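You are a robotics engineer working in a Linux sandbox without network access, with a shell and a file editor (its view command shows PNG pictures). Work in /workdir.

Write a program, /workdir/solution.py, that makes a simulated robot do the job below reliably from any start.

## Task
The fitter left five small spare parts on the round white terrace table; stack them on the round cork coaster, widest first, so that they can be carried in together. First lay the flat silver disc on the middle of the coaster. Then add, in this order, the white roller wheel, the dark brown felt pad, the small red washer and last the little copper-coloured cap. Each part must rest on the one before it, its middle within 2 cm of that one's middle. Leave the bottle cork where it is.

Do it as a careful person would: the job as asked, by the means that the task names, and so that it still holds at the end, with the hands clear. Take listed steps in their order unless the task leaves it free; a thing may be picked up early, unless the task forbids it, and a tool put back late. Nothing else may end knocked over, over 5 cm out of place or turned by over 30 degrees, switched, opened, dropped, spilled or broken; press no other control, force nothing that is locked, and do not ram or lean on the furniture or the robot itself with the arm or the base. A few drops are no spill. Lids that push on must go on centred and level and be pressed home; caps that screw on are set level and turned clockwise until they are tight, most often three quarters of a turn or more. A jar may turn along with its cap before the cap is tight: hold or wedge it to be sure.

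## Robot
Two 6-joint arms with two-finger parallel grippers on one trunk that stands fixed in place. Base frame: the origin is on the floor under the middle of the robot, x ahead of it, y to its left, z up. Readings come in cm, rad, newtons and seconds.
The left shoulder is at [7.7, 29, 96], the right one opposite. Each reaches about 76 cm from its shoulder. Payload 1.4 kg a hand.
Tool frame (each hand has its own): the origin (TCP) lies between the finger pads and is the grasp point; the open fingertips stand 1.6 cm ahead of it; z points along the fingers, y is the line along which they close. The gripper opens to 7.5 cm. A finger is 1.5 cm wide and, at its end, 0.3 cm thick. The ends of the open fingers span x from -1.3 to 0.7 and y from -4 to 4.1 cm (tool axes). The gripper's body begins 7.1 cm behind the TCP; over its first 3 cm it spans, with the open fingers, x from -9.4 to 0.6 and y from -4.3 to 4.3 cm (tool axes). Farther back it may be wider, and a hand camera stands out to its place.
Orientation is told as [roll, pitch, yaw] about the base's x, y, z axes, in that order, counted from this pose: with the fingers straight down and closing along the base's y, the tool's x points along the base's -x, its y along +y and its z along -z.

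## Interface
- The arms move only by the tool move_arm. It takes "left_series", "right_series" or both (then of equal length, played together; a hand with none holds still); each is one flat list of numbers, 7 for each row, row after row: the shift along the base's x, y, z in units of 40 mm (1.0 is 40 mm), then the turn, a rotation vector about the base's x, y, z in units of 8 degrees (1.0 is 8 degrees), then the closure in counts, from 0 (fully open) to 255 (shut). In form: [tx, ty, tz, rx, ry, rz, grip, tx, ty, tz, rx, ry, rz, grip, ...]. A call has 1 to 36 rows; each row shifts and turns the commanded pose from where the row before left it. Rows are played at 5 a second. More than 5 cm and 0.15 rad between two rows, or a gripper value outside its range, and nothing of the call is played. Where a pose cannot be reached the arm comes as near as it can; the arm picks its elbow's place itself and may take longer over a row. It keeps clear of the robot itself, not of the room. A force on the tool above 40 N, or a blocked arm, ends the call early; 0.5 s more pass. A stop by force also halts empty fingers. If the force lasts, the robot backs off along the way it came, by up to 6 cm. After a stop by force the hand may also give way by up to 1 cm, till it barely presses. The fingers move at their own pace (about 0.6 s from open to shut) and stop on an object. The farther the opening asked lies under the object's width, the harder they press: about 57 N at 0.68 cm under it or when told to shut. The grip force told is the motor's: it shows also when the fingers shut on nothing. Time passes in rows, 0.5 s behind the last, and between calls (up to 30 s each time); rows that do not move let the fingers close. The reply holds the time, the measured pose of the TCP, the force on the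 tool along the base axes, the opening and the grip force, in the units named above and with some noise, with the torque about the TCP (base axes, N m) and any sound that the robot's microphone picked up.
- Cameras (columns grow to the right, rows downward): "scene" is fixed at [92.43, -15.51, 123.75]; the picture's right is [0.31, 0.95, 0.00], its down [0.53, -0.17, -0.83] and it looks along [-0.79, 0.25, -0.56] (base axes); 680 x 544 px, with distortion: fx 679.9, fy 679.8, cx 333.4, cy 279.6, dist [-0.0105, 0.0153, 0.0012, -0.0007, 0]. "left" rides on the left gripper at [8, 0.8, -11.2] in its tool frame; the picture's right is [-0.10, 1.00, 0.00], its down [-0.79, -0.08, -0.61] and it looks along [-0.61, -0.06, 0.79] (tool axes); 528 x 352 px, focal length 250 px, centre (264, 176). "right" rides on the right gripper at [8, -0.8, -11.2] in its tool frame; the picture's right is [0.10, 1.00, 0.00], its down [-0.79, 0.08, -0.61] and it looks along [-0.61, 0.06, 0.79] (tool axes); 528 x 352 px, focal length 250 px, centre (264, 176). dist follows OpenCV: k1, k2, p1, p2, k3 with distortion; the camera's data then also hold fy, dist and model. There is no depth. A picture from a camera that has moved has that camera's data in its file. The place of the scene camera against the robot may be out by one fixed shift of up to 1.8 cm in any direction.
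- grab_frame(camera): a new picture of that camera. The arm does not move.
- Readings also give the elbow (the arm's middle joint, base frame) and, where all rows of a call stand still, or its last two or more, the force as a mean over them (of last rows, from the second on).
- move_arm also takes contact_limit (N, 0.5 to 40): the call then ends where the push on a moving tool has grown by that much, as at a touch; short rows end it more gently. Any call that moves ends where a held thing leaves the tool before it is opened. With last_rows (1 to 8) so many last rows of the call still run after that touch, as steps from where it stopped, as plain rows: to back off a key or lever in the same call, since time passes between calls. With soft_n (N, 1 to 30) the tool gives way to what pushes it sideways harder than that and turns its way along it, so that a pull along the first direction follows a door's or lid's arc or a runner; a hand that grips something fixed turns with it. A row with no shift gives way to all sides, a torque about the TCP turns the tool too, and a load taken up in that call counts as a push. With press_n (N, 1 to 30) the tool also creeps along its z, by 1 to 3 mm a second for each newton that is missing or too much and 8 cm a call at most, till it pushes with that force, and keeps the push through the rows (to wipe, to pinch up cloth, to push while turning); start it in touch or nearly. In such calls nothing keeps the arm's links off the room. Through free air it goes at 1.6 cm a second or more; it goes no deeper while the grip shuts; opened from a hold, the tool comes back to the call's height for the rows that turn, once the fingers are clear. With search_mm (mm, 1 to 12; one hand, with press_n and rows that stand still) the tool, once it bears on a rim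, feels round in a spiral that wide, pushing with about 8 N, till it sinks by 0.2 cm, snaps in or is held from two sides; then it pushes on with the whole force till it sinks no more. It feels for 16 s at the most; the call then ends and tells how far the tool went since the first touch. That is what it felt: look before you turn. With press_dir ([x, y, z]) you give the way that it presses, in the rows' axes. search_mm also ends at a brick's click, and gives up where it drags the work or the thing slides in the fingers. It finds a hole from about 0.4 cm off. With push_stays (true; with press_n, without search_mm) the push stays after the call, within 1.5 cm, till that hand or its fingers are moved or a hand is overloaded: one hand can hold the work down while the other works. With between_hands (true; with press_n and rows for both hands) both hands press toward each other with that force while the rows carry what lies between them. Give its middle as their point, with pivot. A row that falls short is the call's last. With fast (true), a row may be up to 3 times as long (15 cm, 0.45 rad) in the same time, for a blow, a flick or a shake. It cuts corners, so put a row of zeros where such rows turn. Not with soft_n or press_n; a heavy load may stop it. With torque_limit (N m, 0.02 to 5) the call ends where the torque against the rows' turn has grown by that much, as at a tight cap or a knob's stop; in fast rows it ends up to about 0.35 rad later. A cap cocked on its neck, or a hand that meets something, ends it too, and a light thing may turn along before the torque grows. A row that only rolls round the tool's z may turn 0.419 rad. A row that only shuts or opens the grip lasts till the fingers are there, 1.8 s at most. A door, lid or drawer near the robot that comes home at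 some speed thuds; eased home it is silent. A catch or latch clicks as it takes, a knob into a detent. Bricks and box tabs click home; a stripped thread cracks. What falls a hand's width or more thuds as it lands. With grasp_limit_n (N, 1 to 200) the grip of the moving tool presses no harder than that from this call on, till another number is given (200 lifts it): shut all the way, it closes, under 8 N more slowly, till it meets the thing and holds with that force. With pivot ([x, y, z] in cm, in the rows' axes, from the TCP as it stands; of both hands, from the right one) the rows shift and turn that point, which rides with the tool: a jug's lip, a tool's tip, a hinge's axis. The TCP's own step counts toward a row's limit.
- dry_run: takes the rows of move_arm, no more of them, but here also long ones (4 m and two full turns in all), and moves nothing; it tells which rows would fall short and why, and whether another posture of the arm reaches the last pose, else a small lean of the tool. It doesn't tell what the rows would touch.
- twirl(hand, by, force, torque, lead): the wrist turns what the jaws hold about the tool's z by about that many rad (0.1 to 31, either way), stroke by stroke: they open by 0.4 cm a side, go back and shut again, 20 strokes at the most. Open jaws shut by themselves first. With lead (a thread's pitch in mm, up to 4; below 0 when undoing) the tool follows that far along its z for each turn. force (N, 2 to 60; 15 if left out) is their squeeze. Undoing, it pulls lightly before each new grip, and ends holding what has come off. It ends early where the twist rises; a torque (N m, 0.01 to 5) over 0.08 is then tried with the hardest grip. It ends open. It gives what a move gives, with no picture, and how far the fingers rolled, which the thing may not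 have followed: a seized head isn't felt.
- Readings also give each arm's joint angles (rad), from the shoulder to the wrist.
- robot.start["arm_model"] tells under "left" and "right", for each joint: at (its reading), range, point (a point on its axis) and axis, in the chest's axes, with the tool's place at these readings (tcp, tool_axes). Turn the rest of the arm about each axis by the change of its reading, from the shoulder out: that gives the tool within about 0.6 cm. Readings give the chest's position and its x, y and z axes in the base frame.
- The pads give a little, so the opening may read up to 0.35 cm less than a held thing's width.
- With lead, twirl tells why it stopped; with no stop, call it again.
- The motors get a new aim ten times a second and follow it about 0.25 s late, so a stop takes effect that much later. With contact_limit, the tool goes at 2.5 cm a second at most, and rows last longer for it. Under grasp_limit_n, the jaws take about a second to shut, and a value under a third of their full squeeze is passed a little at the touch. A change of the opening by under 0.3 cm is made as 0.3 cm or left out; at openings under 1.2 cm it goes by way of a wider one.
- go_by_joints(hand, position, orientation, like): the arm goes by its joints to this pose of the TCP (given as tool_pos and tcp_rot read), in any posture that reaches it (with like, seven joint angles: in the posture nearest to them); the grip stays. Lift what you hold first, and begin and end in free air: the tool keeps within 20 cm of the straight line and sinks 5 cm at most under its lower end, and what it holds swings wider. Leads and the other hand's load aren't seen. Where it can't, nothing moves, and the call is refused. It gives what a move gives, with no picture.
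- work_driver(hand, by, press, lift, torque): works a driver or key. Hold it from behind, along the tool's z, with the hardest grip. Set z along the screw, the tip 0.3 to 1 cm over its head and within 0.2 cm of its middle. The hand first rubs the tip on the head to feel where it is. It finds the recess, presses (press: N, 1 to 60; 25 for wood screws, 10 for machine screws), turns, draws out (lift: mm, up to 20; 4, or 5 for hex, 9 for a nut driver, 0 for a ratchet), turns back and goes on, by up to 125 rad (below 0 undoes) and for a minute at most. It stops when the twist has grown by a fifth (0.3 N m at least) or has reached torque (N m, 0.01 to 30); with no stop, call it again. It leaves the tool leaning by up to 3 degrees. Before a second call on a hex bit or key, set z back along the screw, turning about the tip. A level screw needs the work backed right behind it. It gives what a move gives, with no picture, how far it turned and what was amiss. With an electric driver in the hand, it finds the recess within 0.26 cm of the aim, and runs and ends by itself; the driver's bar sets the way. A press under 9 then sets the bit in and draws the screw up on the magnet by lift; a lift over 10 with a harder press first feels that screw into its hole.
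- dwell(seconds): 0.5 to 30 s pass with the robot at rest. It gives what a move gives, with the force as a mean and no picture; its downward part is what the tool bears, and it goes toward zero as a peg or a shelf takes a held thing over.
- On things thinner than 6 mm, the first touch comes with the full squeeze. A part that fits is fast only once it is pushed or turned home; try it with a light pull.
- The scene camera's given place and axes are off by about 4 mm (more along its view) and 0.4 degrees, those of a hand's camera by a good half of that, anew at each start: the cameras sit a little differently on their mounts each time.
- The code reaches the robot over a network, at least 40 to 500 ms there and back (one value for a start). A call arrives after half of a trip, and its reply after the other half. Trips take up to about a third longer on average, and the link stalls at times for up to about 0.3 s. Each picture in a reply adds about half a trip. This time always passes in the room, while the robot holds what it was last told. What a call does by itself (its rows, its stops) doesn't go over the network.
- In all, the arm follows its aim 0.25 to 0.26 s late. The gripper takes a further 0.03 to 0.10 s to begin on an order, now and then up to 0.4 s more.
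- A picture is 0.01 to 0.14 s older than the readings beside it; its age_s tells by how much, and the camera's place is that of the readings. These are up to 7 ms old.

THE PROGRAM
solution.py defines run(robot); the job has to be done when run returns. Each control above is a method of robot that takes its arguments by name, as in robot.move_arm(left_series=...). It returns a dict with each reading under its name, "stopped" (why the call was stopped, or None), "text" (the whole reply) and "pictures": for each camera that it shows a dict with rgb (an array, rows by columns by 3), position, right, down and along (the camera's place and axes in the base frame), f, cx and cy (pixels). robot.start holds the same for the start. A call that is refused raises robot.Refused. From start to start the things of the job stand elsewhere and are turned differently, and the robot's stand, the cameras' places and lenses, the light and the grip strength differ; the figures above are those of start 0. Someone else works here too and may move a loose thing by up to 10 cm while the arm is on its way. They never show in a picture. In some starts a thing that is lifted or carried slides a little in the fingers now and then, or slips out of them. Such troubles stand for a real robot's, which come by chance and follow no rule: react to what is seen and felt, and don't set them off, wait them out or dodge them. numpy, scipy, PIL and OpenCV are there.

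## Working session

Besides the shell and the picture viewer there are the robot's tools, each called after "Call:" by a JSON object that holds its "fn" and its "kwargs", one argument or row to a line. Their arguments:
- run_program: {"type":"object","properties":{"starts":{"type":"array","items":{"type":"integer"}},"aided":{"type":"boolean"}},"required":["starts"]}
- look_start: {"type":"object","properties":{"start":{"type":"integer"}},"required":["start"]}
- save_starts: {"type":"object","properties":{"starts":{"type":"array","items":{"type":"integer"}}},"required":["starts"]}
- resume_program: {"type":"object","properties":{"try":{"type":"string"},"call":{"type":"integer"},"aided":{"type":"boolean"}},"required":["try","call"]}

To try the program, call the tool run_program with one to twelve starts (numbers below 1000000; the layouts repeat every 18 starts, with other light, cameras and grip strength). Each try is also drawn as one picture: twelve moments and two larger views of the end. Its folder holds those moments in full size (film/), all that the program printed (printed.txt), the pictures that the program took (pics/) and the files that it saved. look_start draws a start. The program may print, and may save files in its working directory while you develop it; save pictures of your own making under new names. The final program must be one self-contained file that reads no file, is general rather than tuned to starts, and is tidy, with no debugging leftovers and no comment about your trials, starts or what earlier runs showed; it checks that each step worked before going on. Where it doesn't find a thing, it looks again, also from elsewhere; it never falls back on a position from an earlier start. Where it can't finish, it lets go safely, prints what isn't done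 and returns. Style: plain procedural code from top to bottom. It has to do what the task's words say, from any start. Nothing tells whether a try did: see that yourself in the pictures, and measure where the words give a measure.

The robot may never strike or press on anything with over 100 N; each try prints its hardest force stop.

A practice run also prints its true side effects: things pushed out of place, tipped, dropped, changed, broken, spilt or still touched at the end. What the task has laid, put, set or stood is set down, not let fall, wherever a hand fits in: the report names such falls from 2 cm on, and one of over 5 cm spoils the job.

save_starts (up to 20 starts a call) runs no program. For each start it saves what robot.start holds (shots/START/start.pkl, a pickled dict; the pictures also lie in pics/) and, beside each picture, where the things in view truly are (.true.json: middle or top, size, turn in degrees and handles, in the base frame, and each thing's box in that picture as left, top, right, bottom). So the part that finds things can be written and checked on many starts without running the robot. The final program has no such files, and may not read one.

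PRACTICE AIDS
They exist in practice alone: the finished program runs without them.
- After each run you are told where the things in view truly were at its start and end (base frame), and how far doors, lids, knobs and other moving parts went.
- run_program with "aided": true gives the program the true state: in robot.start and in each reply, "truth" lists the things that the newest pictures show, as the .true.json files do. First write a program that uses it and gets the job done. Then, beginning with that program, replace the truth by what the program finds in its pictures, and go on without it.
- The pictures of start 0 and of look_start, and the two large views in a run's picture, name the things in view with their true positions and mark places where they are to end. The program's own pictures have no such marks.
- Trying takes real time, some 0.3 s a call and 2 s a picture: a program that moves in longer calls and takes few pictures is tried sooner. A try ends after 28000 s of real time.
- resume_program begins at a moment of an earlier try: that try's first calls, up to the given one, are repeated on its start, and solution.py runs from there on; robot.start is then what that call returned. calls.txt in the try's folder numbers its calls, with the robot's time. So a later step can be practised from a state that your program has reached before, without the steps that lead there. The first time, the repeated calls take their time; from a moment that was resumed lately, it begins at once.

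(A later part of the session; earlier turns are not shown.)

View /workdir/runs/002_start0/film.png

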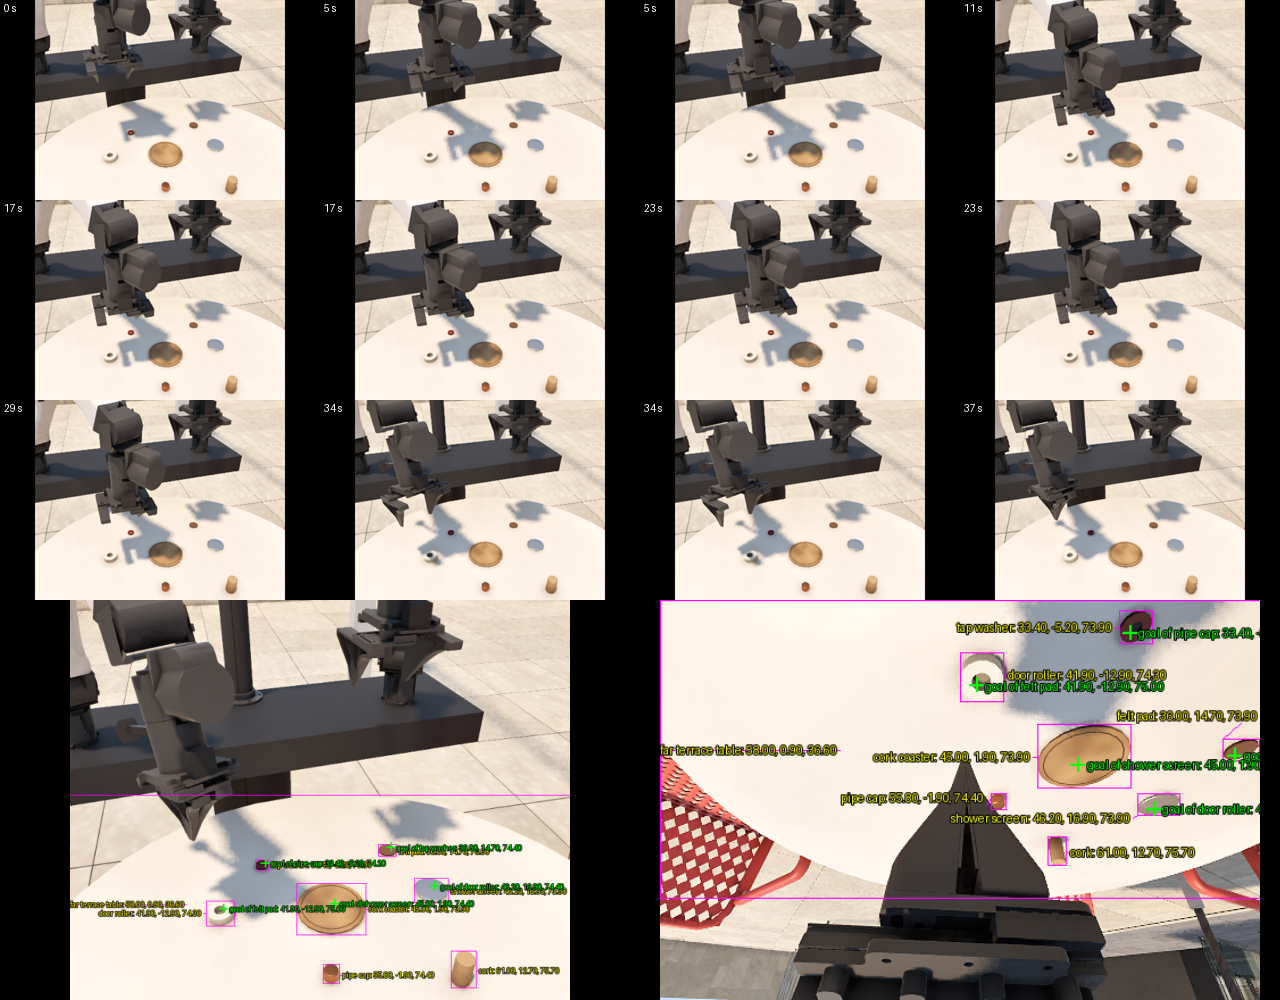

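```bash
mkdir -p /workdir/dev; cd /workdir; cat > dev/kin.py <<'EOF'
import numpy as np
from scipy.spatial.transform import Rotation as Rot
J=[0,1,3,4,5,6]
DOWN=np.diag([-1.,1,-1])
def rpy2R(r): return Rot.from_euler('xyz',r).as_matrix()@DOWN
def R2rpy(R): return Rot.from_matrix(R@DOWN).as_euler('xyz')
def rv(v): return Rot.from_rotvec(v).as_matrix()
def lg(R): return Rot.from_matrix(R).as_rotvec()
class Arm:
    def __init__(s,start,hand):
        m=start['arm_model'][hand]; c=np.array(start['chest position'])
        s.q0=np.array(m['at'])[J]; s.pt=np.array(m['point'])[J]+c
        s.ax=np.array(m['axis'])[J]; s.ax/=np.linalg.norm(s.ax,axis=1)[:,None]
        s.p0=np.array(m['tcp'])+c; s.R0=Rot.from_matrix(np.array(m['tool_axes']).T).as_matrix()
        s.lim=np.array(m['range'])[J]
    def fk(s,q,full=False):
        R=np.eye(3); t=np.zeros(3); A=[];P=[]
        for a,p,d in zip(s.ax,s.pt,q-s.q0):
            A.append(R@a);P.append(R@p+t)
            r=rv(a*d); t=R@(p-r@p)+t; R=R@r
        p=R@s.p0+t
        if full: return p,R@s.R0,np.array(A),np.array(P)
        return p,R@s.R0
    def jac(s,q):
        p,R,A,P=s.fk(q,True)
        return np.vstack([np.cross(A,p-P).T,A.T])
    def ik(s,p,R,q):
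        q=q.copy()
        for i in range(50):
            pp,RR=s.fk(q); e=np.r_[p-pp,lg(R@RR.T)]
            if np.abs(e).max()<1e-7: break
            d=np.linalg.lstsq(s.jac(q),e,rcond=None)[0]
            q+=d*min(1,0.3/np.abs(d).max())
        return q
EOF
cat > dev/a1.py <<'EOF'
import pickle,sys; sys.path.insert(0,'dev')
from kin import *
np.set_printoptions(precision=3,suppress=True,linewidth=200)
s=pickle.load(open('shots/0/start.pkl','rb')); log=pickle.load(open('runs/002_start0/log.pkl','rb'))
a=Arm(s,'right')
steps=[[0,0,0]]*2+[[8,0,0],[0,0,0],[0,0,-8],[0,0,0]]+[[0,0,-.2]]*4+[[0,0,.2]]*6+[[0,.2,0]]*6+[[-.2,0,0]]*6+[[0,0,0]]*3
c=a.p0.copy()
for r,st in zip(log,steps):
    q=np.array(r['right_joint angles'])[J]; p,R=a.fk(q); c+=st
    qc=a.ik(c,a.R0,q); qm=a.ik(np.array(r['right_tool_pos']),rpy2R(r['right_tcp_rot']),q)
    print(p-r['right_tool_pos'],R2rpy(R)-r['right_tcp_rot'],'q',q,'cmd-q',(qc-q)*1000, r['right_ft_force'])
EOF
python3 dev/a1.py
```

```text
[ 0.005 -0.02   0.008] [-0.002 -0.001  0.001] q [0.606 0.387 1.527 1.225 1.566 0.602] cmd-q [-0.37  0.46 -0.19 -0.13 -0.96  0.49] [-0.3, 0.0, -0.3]
[ 0.005 -0.02   0.008] [-0.002 -0.001  0.001] q [0.606 0.387 1.527 1.225 1.566 0.602] cmd-q [-0.37  0.46 -0.19 -0.13 -0.96  0.49] [0.6, 0.1, 0.1]
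[ 0.012 -0.001 -0.021] [-0.001 -0.    -0.001] q [0.504 0.674 1.077 1.382 1.566 0.503] cmd-q [-2.32  10.808 -6.13   2.072 -1.178 -4.462] [-8.2, -3.6, -3.6]
[-0.008 -0.001 -0.031] [-0.001 -0.    -0.001] q [0.504 0.674 1.077 1.382 1.566 0.503] cmd-q [-2.32  10.808 -6.13   2.072 -1.178 -4.462] [-6.2, -3.5, -1.5]
[-0.003 -0.02  -0.02 ] [-0.     0.001 -0.001] q [0.504 0.712 1.316 1.098 1.566 0.503] cmd-q [ -2.32    7.069  16.966 -10.284  -1.178  -4.462] [1.7, 1.7, 2.6]
[-0.035 -0.044 -0.013] [-0.001  0.002 -0.001] q [0.504 0.712 1.316 1.1   1.566 0.503] cmd-q [ -2.32    7.069  16.966 -12.284  -1.178  -4.462] [0.3, 2.0, 2.5]
[-0.009 -0.012 -0.005] [-0.     0.    -0.001] q [0.504 0.712 1.323 1.093 1.566 0.503] cmd-q [ -2.32    9.131  14.608 -11.989  -1.178  -4.462] [0.0, 0.3, 2.2]
[ 0.028 -0.028  0.016] [ 0.001 -0.001 -0.001] q [0.504 0.712 1.33  1.084 1.566 0.503] cmd-q [-2.32  11.243 12.172 -9.665 -1.178 -4.462] [-0.5, -0.5, 1.5]
[ 0.035 -0.018  0.004] [ 0.    -0.    -0.001] q [0.504 0.712 1.34  1.075 1.566 0.503] cmd-q [-2.32  13.405  6.659 -7.314 -1.178 -4.462] [-1.2, 0.4, 1.3]
[ 0.006 -0.028 -0.044] [ 0.     0.    -0.001] q [0.504 0.719 1.34  1.072 1.566 0.503] cmd-q [ -2.32    8.617  11.068 -10.936  -1.178  -4.462] [-1.9, -0.5, 2.1]
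[ 0.003 -0.01   0.026] [ 0.001 -0.001 -0.001] q [0.504 0.717 1.34  1.073 1.566 0.503] cmd-q [-2.32   8.405  6.659 -5.314 -1.178 -4.462] [-0.9, -0.8, 1.4]
[ 0.013 -0.02   0.006] [ 0.001 -0.001 -0.001] q [0.504 0.717 1.34  1.073 1.566 0.503] cmd-q [-2.32   6.243  2.172  1.335 -1.178 -4.462] [0.1, 0.5, 0.7]
[0.007 0.001 0.018] [-0.     0.    -0.001] q [0.504 0.717 1.34  1.079 1.566 0.503] cmd-q [-2.32   4.131 -2.392  2.011 -1.178 -4.462] [-2.3, 0.2, -0.6]
[ 0.036 -0.006  0.045] [ 0.001 -0.    -0.001] q [0.504 0.717 1.339 1.086 1.566 0.503] cmd-q [-2.32   2.069 -6.034  1.716 -1.178 -4.462] [-2.5, -1.1, -0.9]
[-0.007 -0.005  0.026] [ 0.001  0.    -0.001] q [0.504 0.717 1.337 1.091 1.566 0.503] cmd-q [-2.32   0.057 -8.756  3.449 -1.178 -4.462] [-3.8, -0.8, -1.0]
[ 0.031 -0.018  0.035] [ 0.001 -0.001 -0.001] q [0.504 0.717 1.333 1.098 1.566 0.503] cmd-q [-2.32  -1.903 -9.557  3.211 -1.178 -4.462] [-3.8, -1.7, -1.4]
[-0.025  0.011 -0.013] [0.001 0.    0.002] q [0.508 0.717 1.33  1.098 1.566 0.503] cmd-q [ -2.334   2.131 -13.438   6.034  -1.171  -0.476] [-1.8, -1.2, -1.7]
[0.019 0.054 0.035] [ 0.001 -0.001  0.002] q [0.51  0.717 1.318 1.103 1.566 0.503] cmd-q [-0.365  6.212 -8.411  3.902 -1.164  3.493] [-4.2, -2.5, -0.4]
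[-0.043 -0.034 -0.05 ] [-0.001  0.001  0.   ] q [0.511 0.719 1.311 1.107 1.566 0.506] cmd-q [ 2.586  8.34  -8.477  2.816 -1.157  4.444] [-7.5, -4.9, -0.6]
[-0.004 -0.037 -0.017] [-0.001 -0.     0.   ] q [0.513 0.721 1.304 1.108 1.566 0.508] cmd-q [ 4.519 10.517 -8.637  4.776 -1.149  6.378] [-3.8, -3.5, 0.3]
[-0.047 -0.023 -0.047] [-0.002  0.002  0.001] q [0.517 0.726 1.299 1.11  1.566 0.511] cmd-q [  4.435   9.743 -10.894   5.783  -1.142   7.294] [-8.7, -5.9, -0.8]
[-0.015  0.008 -0.035] [-0.002  0.001 -0.001] q [0.522 0.73  1.288 1.114 1.566 0.517] cmd-q [ 3.334 10.019 -7.248  4.839 -1.134  5.193] [-1.7, -1.8, 0.8]
[0.031 0.015 0.026] [ 0.    -0.002  0.   ] q [0.522 0.728 1.288 1.115 1.566 0.517] cmd-q [ 5.598  4.619  5.472 -1.495 -1.13   7.456] [-3.3, -2.4, -0.5]
[-0.026  0.004 -0.01 ] [-0.     0.001  0.   ] q [0.525 0.728 1.29  1.114 1.566 0.52 ] cmd-q [ 4.879 -2.709 16.032 -5.741 -1.125  6.738] [3.9, 0.1, 0.9]
[ 0.015  0.053 -0.01 ] [ 0.    -0.002  0.   ] q [0.529 0.728 1.307 1.11  1.566 0.524] cmd-q [ 3.178 -9.969 11.439 -6.901 -1.121  5.037] [3.5, 1.8, 0.8]
[ 0.012 -0.021 -0.066] [-0.001  0.001  0.001] q [0.531 0.728 1.318 1.105 1.566 0.527] cmd-q [  3.496 -17.163  12.697  -6.978  -1.116   4.355] [3.5, 1.1, -0.7]
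[ 0.022 -0.011 -0.028] [-0.001  0.001  0.   ] q [0.534 0.723 1.33  1.101 1.566 0.529] cmd-q [  2.832 -19.293  12.81   -7.976  -1.112   4.691] [5.2, 3.2, -0.2]
[-0.053  0.026 -0.033] [-0.002  0.     0.001] q [0.538 0.714 1.347 1.094 1.566 0.532] cmd-q [  1.186 -17.362   7.783  -5.894  -1.107   4.045] [6.3, 2.7, -0.8]
[ 0.023 -0.006  0.019] [-0.    -0.001  0.001] q [0.415 0.344 1.824 0.679 1.576 0.017] cmd-q [ 124.186  352.638 -469.217  409.106  -11.107  519.045] [3.0, 2.4, -0.3]
[-0.041 -0.002 -0.034] [-0.     0.001  0.001] q [0.415 0.344 1.826 0.679 1.574 0.017] cmd-q [ 124.186  352.638 -471.217  409.106   -9.107  519.045] [2.8, 2.5, 0.0]
[ 0.011 -0.01   0.007] [-0.001 -0.002 -0.001] q [0.417 0.342 1.826 0.679 1.58  0.019] cmd-q [ 122.186  354.638 -471.217  409.106  -15.107  517.045] [3.5, 1.1, -0.7]
```

```bash
cd /workdir; cat > dev/base.py <<'EOF'
import numpy as np, pickle, time
from scipy.spatial.transform import Rotation as Rot
J=[0,1,3,4,5,6]
DOWN=np.diag([-1.,1,-1])
def rpy2R(r): return Rot.from_euler('xyz',r).as_matrix()@DOWN
def rv(v): return Rot.from_rotvec(v).as_matrix()
def lg(R): return Rot.from_matrix(R).as_rotvec()
SH={'left':np.array([6.,30]),'right':np.array([6.,-30])}
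class Hand:
    def __init__(s,robot,h):
        s.robot=robot;s.h=h;s.p=np.array(robot.start[h+'_tool_pos']);s.R=rpy2R(robot.start[h+'_tcp_rot']);s.g=0;s.last=robot.start
    def go(s,p,R=None,g=None,step=3.0,hold=1,**k):
        p=np.array(p,float); R=s.R if R is None else R
        if g is not None: s.g=g
        d=p-s.p; w=lg(R@s.R.T); n=int(max(1,np.ceil(np.linalg.norm(d)/step),np.ceil(np.linalg.norm(w)/0.1)))
        rows=[list(d/n/4)+list(np.degrees(w)/n/8)+[s.g]]*n+[[0]*6+[s.g]]*hold
        while rows:
            r=s.robot.move_arm(**{s.h+'_series':[float(x) for row in rows[:36] for x in row]},**k); rows=rows[36:]
            if r['stopped']: print('STOP',r['stopped'])
        s.p=p;s.R=R;s.last=r
        return r
def orient(h,xy,extra=0):
    d=np.array(xy[:2])-SH[h]; r=np.linalg.norm(d)
    for t in np.radians(np.arange(0,56,1)):
        if r-2-(24*np.sin(t)-4.4*np.cos(t))<46: break
    return rpy2R([0,-t-extra,np.arctan2(d[1],d[0])])
EOF
python3 - <<'EOF'
import json,pickle
T={}
for i in range(18):
    t={}
    for c in ['scene','left','right']:
        for th in json.load(open(f'/workdir/shots/{i}/pics/000_{c}.true.json'))['things']: t[th['name']]=th['centre']
    T[i]=t
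pickle.dump(T,open('/workdir/dev/truth.pkl','wb'))
src=open('/workdir/dev/base.py').read()+'''
T=%r
def run(robot):
    st=np.array(robot.start['pictures']['scene']['position'])
    K=%r
    i=int(np.argmin([np.linalg.norm(st-np.array(k)) for k in K])); t=T[i]; print('layout',i)
    log=[]; H={h:Hand(robot,h) for h in SH}
    def pic(h,tag,cam=None):
        r=robot.grab_frame(camera=cam or h)
        log.append(dict(h=h,tag=tag,cmd=(H[h].p.copy(),H[h].R.copy()),read={k:v for k,v in H[h].last.items() if k!='pictures'},cam=cam or h,pic=r['pictures'][cam or h]))
    def park(h):
        p=np.array([25,40 if h=='left' else -40,102.]); H[h].go(p,orient(h,p))
    for h in SH: park(h)
    pic('left','park','scene')
    for h in ['right','left']:
        for n in ['cork coaster','shower screen','door roller','felt pad','tap washer','pipe cap']:
            c=np.array(t[n])
            if np.linalg.norm(c[:2]-SH[h])>(60 if n=='pipe cap' else 53): continue
            R=orient(h,c)
            for z in [92,84,78.5]:
                H[h].go([c[0],c[1],z],R); pic(h,(n,z))
            H[h].go([c[0],c[1],86],R)
        park(h)
    pickle.dump(dict(start=robot.start,log=log,layout=i),open('log.pkl','wb'))
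'''%(T,[pickle.load(open(f'/workdir/shots/{i}/start.pkl','rb'))['pictures']['scene']['position'].tolist() for i in range(18)])
open('/workdir/solution.py','w').write(src)
EOF
```

```text
(no output)
```

Call:
{"fn": "run_program", "kwargs": {
  "starts": [0,10,15]
}}

```text
start 0: the program ran to its end; ended at 92 s after 68 calls; force stops 0; side effects: none; picture: runs/003_start0/film.png
truly, at the start (base frame, cm): shower screen middle [46.2, 16.9, 73.9], turned 175.0 degrees; cork coaster middle [45.0, 1.9, 73.9], turned 175.0 degrees; door roller middle [41.9, -12.9, 74.3], turned 175.0 degrees; felt pad middle [36.0, 14.7, 73.9], turned 175.0 degrees; tap washer middle [33.4, -5.2, 73.9], turned 175.0 degrees; pipe cap middle [55.8, -1.9, 74.4], turned 175.0 degrees; far terrace table middle [58.0, 0.9, 36.6], turned 175.0 degrees; cork middle [61.0, 12.7, 75.7], turned 175.0 degrees
truly, at the end (base frame, cm): shower screen middle [46.2, 16.9, 73.9], turned 175.0 degrees; cork coaster middle [45.0, 1.9, 73.9], turned 175.0 degrees; door roller middle [41.9, -12.9, 74.3], turned 175.0 degrees; felt pad middle [36.0, 14.7, 73.9], turned 175.0 degrees; tap washer middle [33.4, -5.2, 73.9], turned 175.0 degrees; pipe cap middle [55.8, -1.9, 74.4], turned 175.0 degrees
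layout 0

start 10: the program ran to its end; ended at 71 s after 61 calls; force stops 0; side effects: none; picture: runs/003_start10/film.png
truly, at the start (base frame, cm): shower screen middle [48.6, 16.5, 73.9], turned 175.0 degrees; cork coaster middle [47.4, 1.6, 73.9], turned 175.0 degrees; door roller middle [44.1, -13.2, 74.3], turned 175.0 degrees; felt pad middle [38.4, 14.4, 73.9], turned 175.0 degrees; tap washer middle [35.7, -5.5, 73.9], turned 175.0 degrees; pipe cap middle [58.1, -2.3, 74.4], turned 175.0 degrees; far terrace table middle [60.3, 0.5, 36.6], turned 175.0 degrees; cork middle [63.3, 12.3, 75.7], turned 175.0 degrees
truly, at the end (base frame, cm): shower screen middle [48.6, 16.5, 73.9], turned 175.0 degrees; cork coaster middle [47.4, 1.6, 73.9], turned 175.0 degrees; door roller middle [39.2, -16.0, 74.3], turned 176.0 degrees; felt pad middle [38.4, 14.4, 73.9], turned 175.0 degrees; tap washer middle [35.7, -5.5, 73.9], turned 175.0 degrees; pipe cap middle [58.1, -2.3, 74.4], turned 175.0 degrees
layout 10

start 15: the program ran to its end; ended at 69 s after 54 calls; force stops 0; side effects: none; picture: runs/003_start15/film.png
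truly, at the start (base frame, cm): shower screen middle [49.9, 8.7, 73.9], turned -177.0 degrees; cork coaster middle [50.6, -6.3, 73.9], turned -177.0 degrees; door roller middle [49.3, -21.4, 74.3], turned -177.0 degrees; felt pad middle [40.1, 5.2, 73.9], turned -177.0 degrees; tap washer middle [40.0, -14.8, 73.9], turned -177.0 degrees; pipe cap middle [61.7, -8.8, 74.4], turned -177.0 degrees
truly, at the end (base frame, cm): shower screen middle [49.9, 8.7, 73.9], turned -177.0 degrees; cork coaster middle [50.6, -6.3, 73.9], turned -177.0 degrees; door roller middle [49.3, -21.4, 74.3], turned -177.0 degrees; felt pad middle [40.1, 5.2, 73.9], turned -177.0 degrees; tap washer middle [40.0, -14.8, 73.9], turned -177.0 degrees; pipe cap middle [61.7, -8.8, 74.4], turned -177.0 degrees
layout 15
```

```bash
cd /workdir; cat > dev/mont.py <<'EOF'
import pickle,sys,numpy as np,cv2
def mont(ims,n,out):
    h=max(i.shape[0] for i in ims); w=max(i.shape[1] for i in ims)
    ims=[cv2.copyMakeBorder(i,0,h-i.shape[0],0,w-i.shape[1],0) for i in ims]
    while len(ims)%n: ims.append(np.zeros_like(ims[0]))
    cv2.imwrite(out,np.vstack([np.hstack(ims[r:r+n]) for r in range(0,len(ims),n)])[:,:,::-1])
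if __name__=='__main__':
    L=pickle.load(open(sys.argv[1],'rb'))['log']
    a,b=int(sys.argv[2]),int(sys.argv[3])
    mont([e['pic']['rgb'] for e in L if e['cam']!='scene'][a:b],3,'pics/m.png')
EOF
python3 dev/mont.py runs/003_start0/log.pkl 0 12; cp pics/m.png pics/ma.png;  python3 dev/mont.py runs/003_start10/log.pkl 9 21
```

```text
(no output)
```

View /workdir/pics/ma.png

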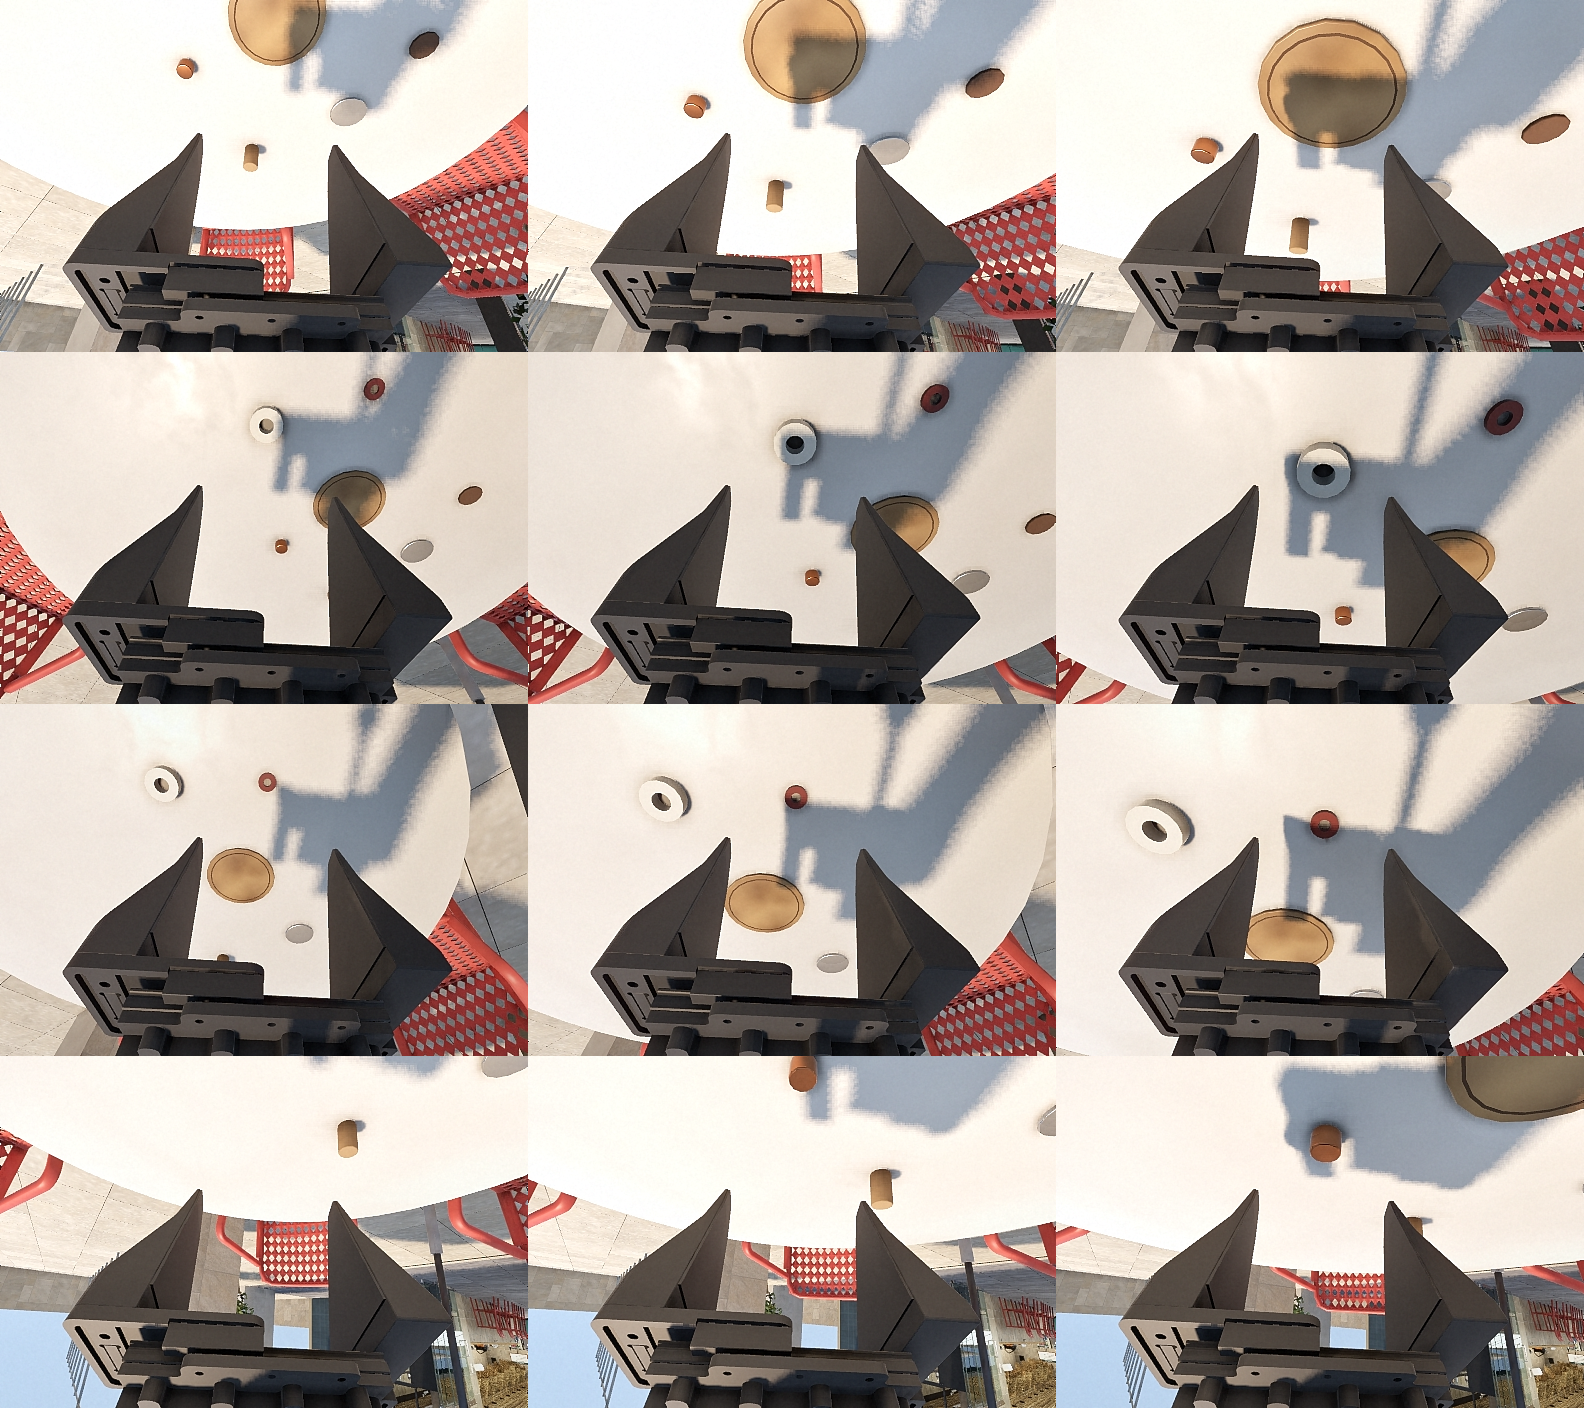

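View /workdir/pics/m.png

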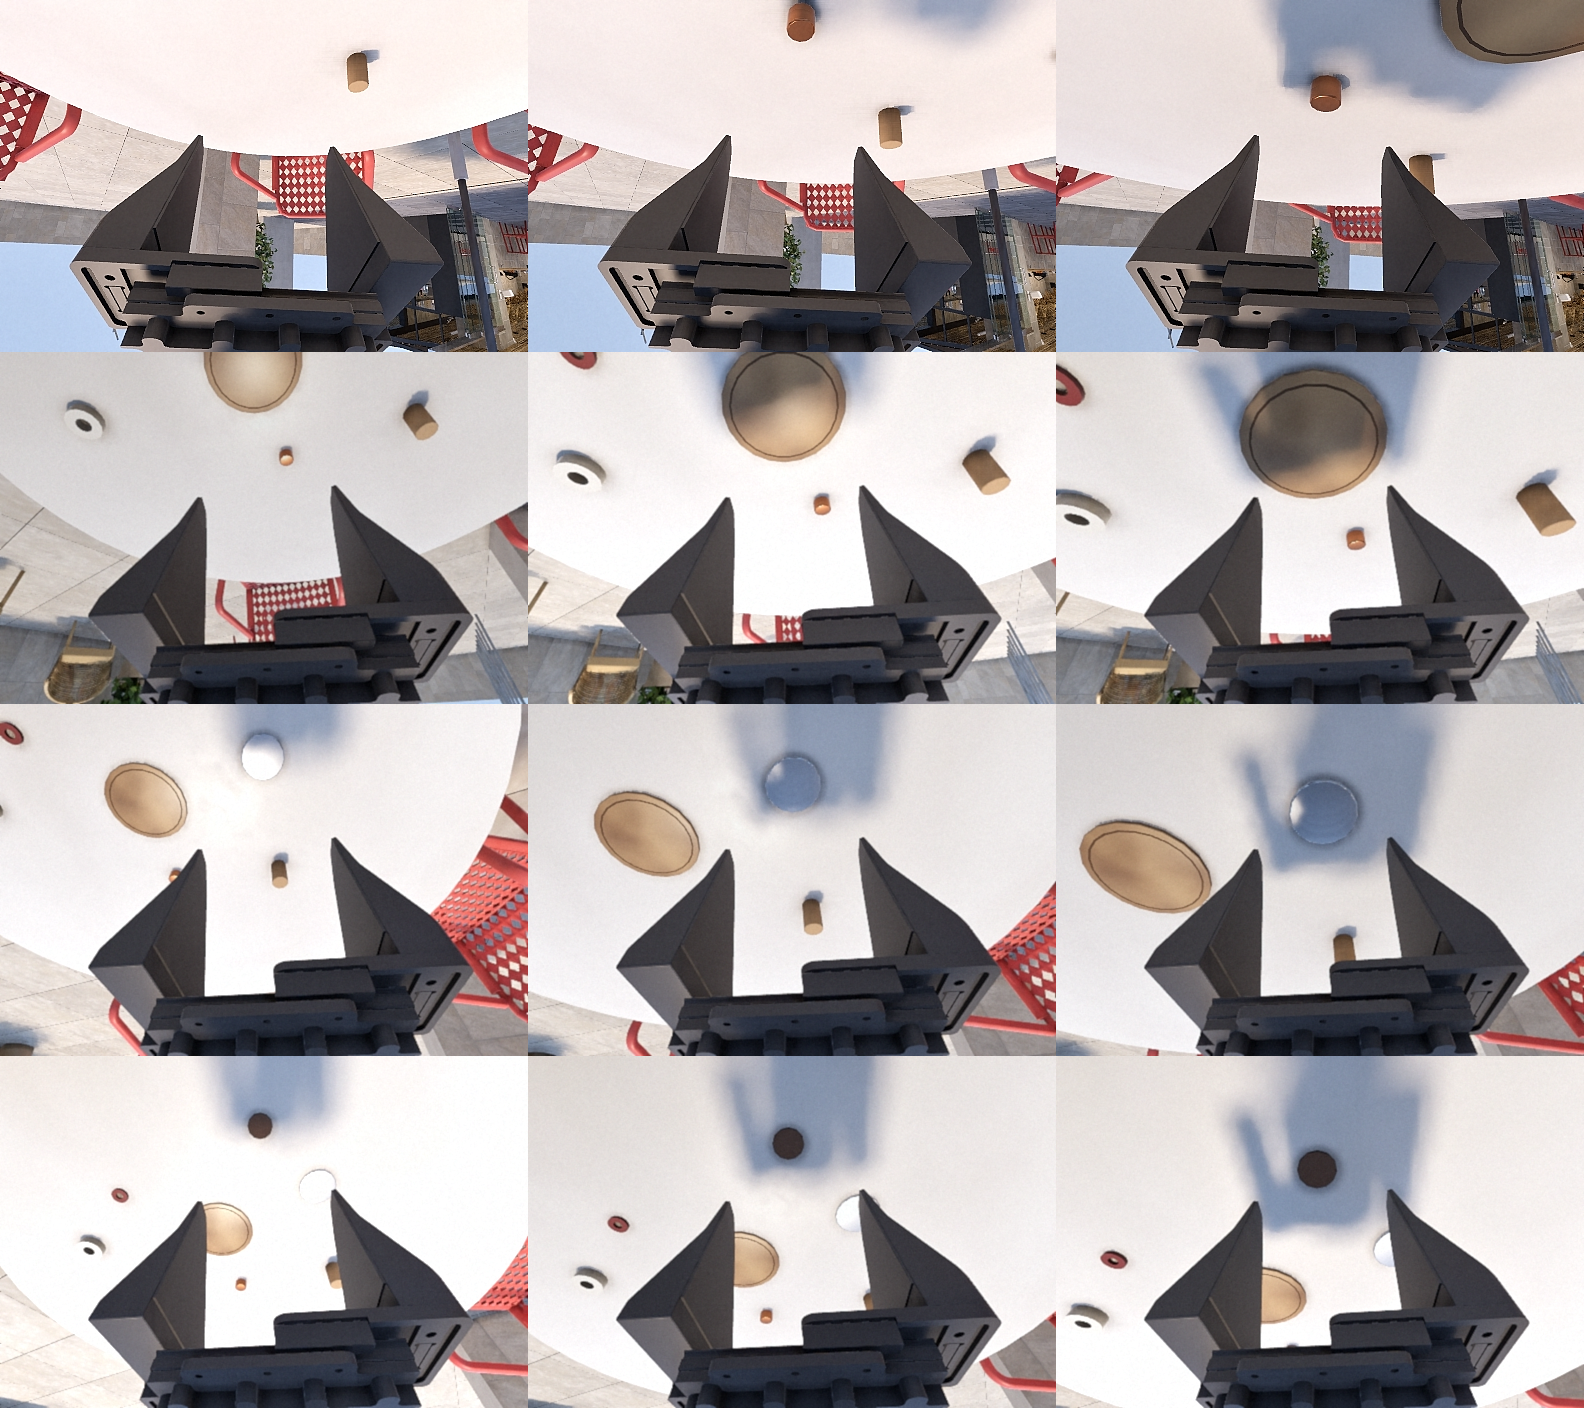

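```bash
cd /workdir; cat > dev/a2.py <<'EOF'
import pickle,sys,numpy as np,cv2
sys.path.insert(0,'dev')
from mont import mont
ims=[]
for s in [0,10,15]:
    L=pickle.load(open(f'runs/003_start{s}/log.pkl','rb'))['log']
    for e in L:
        if e['cam']!='scene' and e['tag'][1]<80:
            im=e['pic']['rgb']
            if 'coaster' in e['tag'][0]: c=im[0:160,184:344]
            else: c=im[55:155,215:315]
            ims.append(cv2.resize(c,(320,320),interpolation=cv2.INTER_CUBIC))
mont(ims,6,'pics/m.png')
EOF
python3 dev/a2.py
```

```text
(no output)
```

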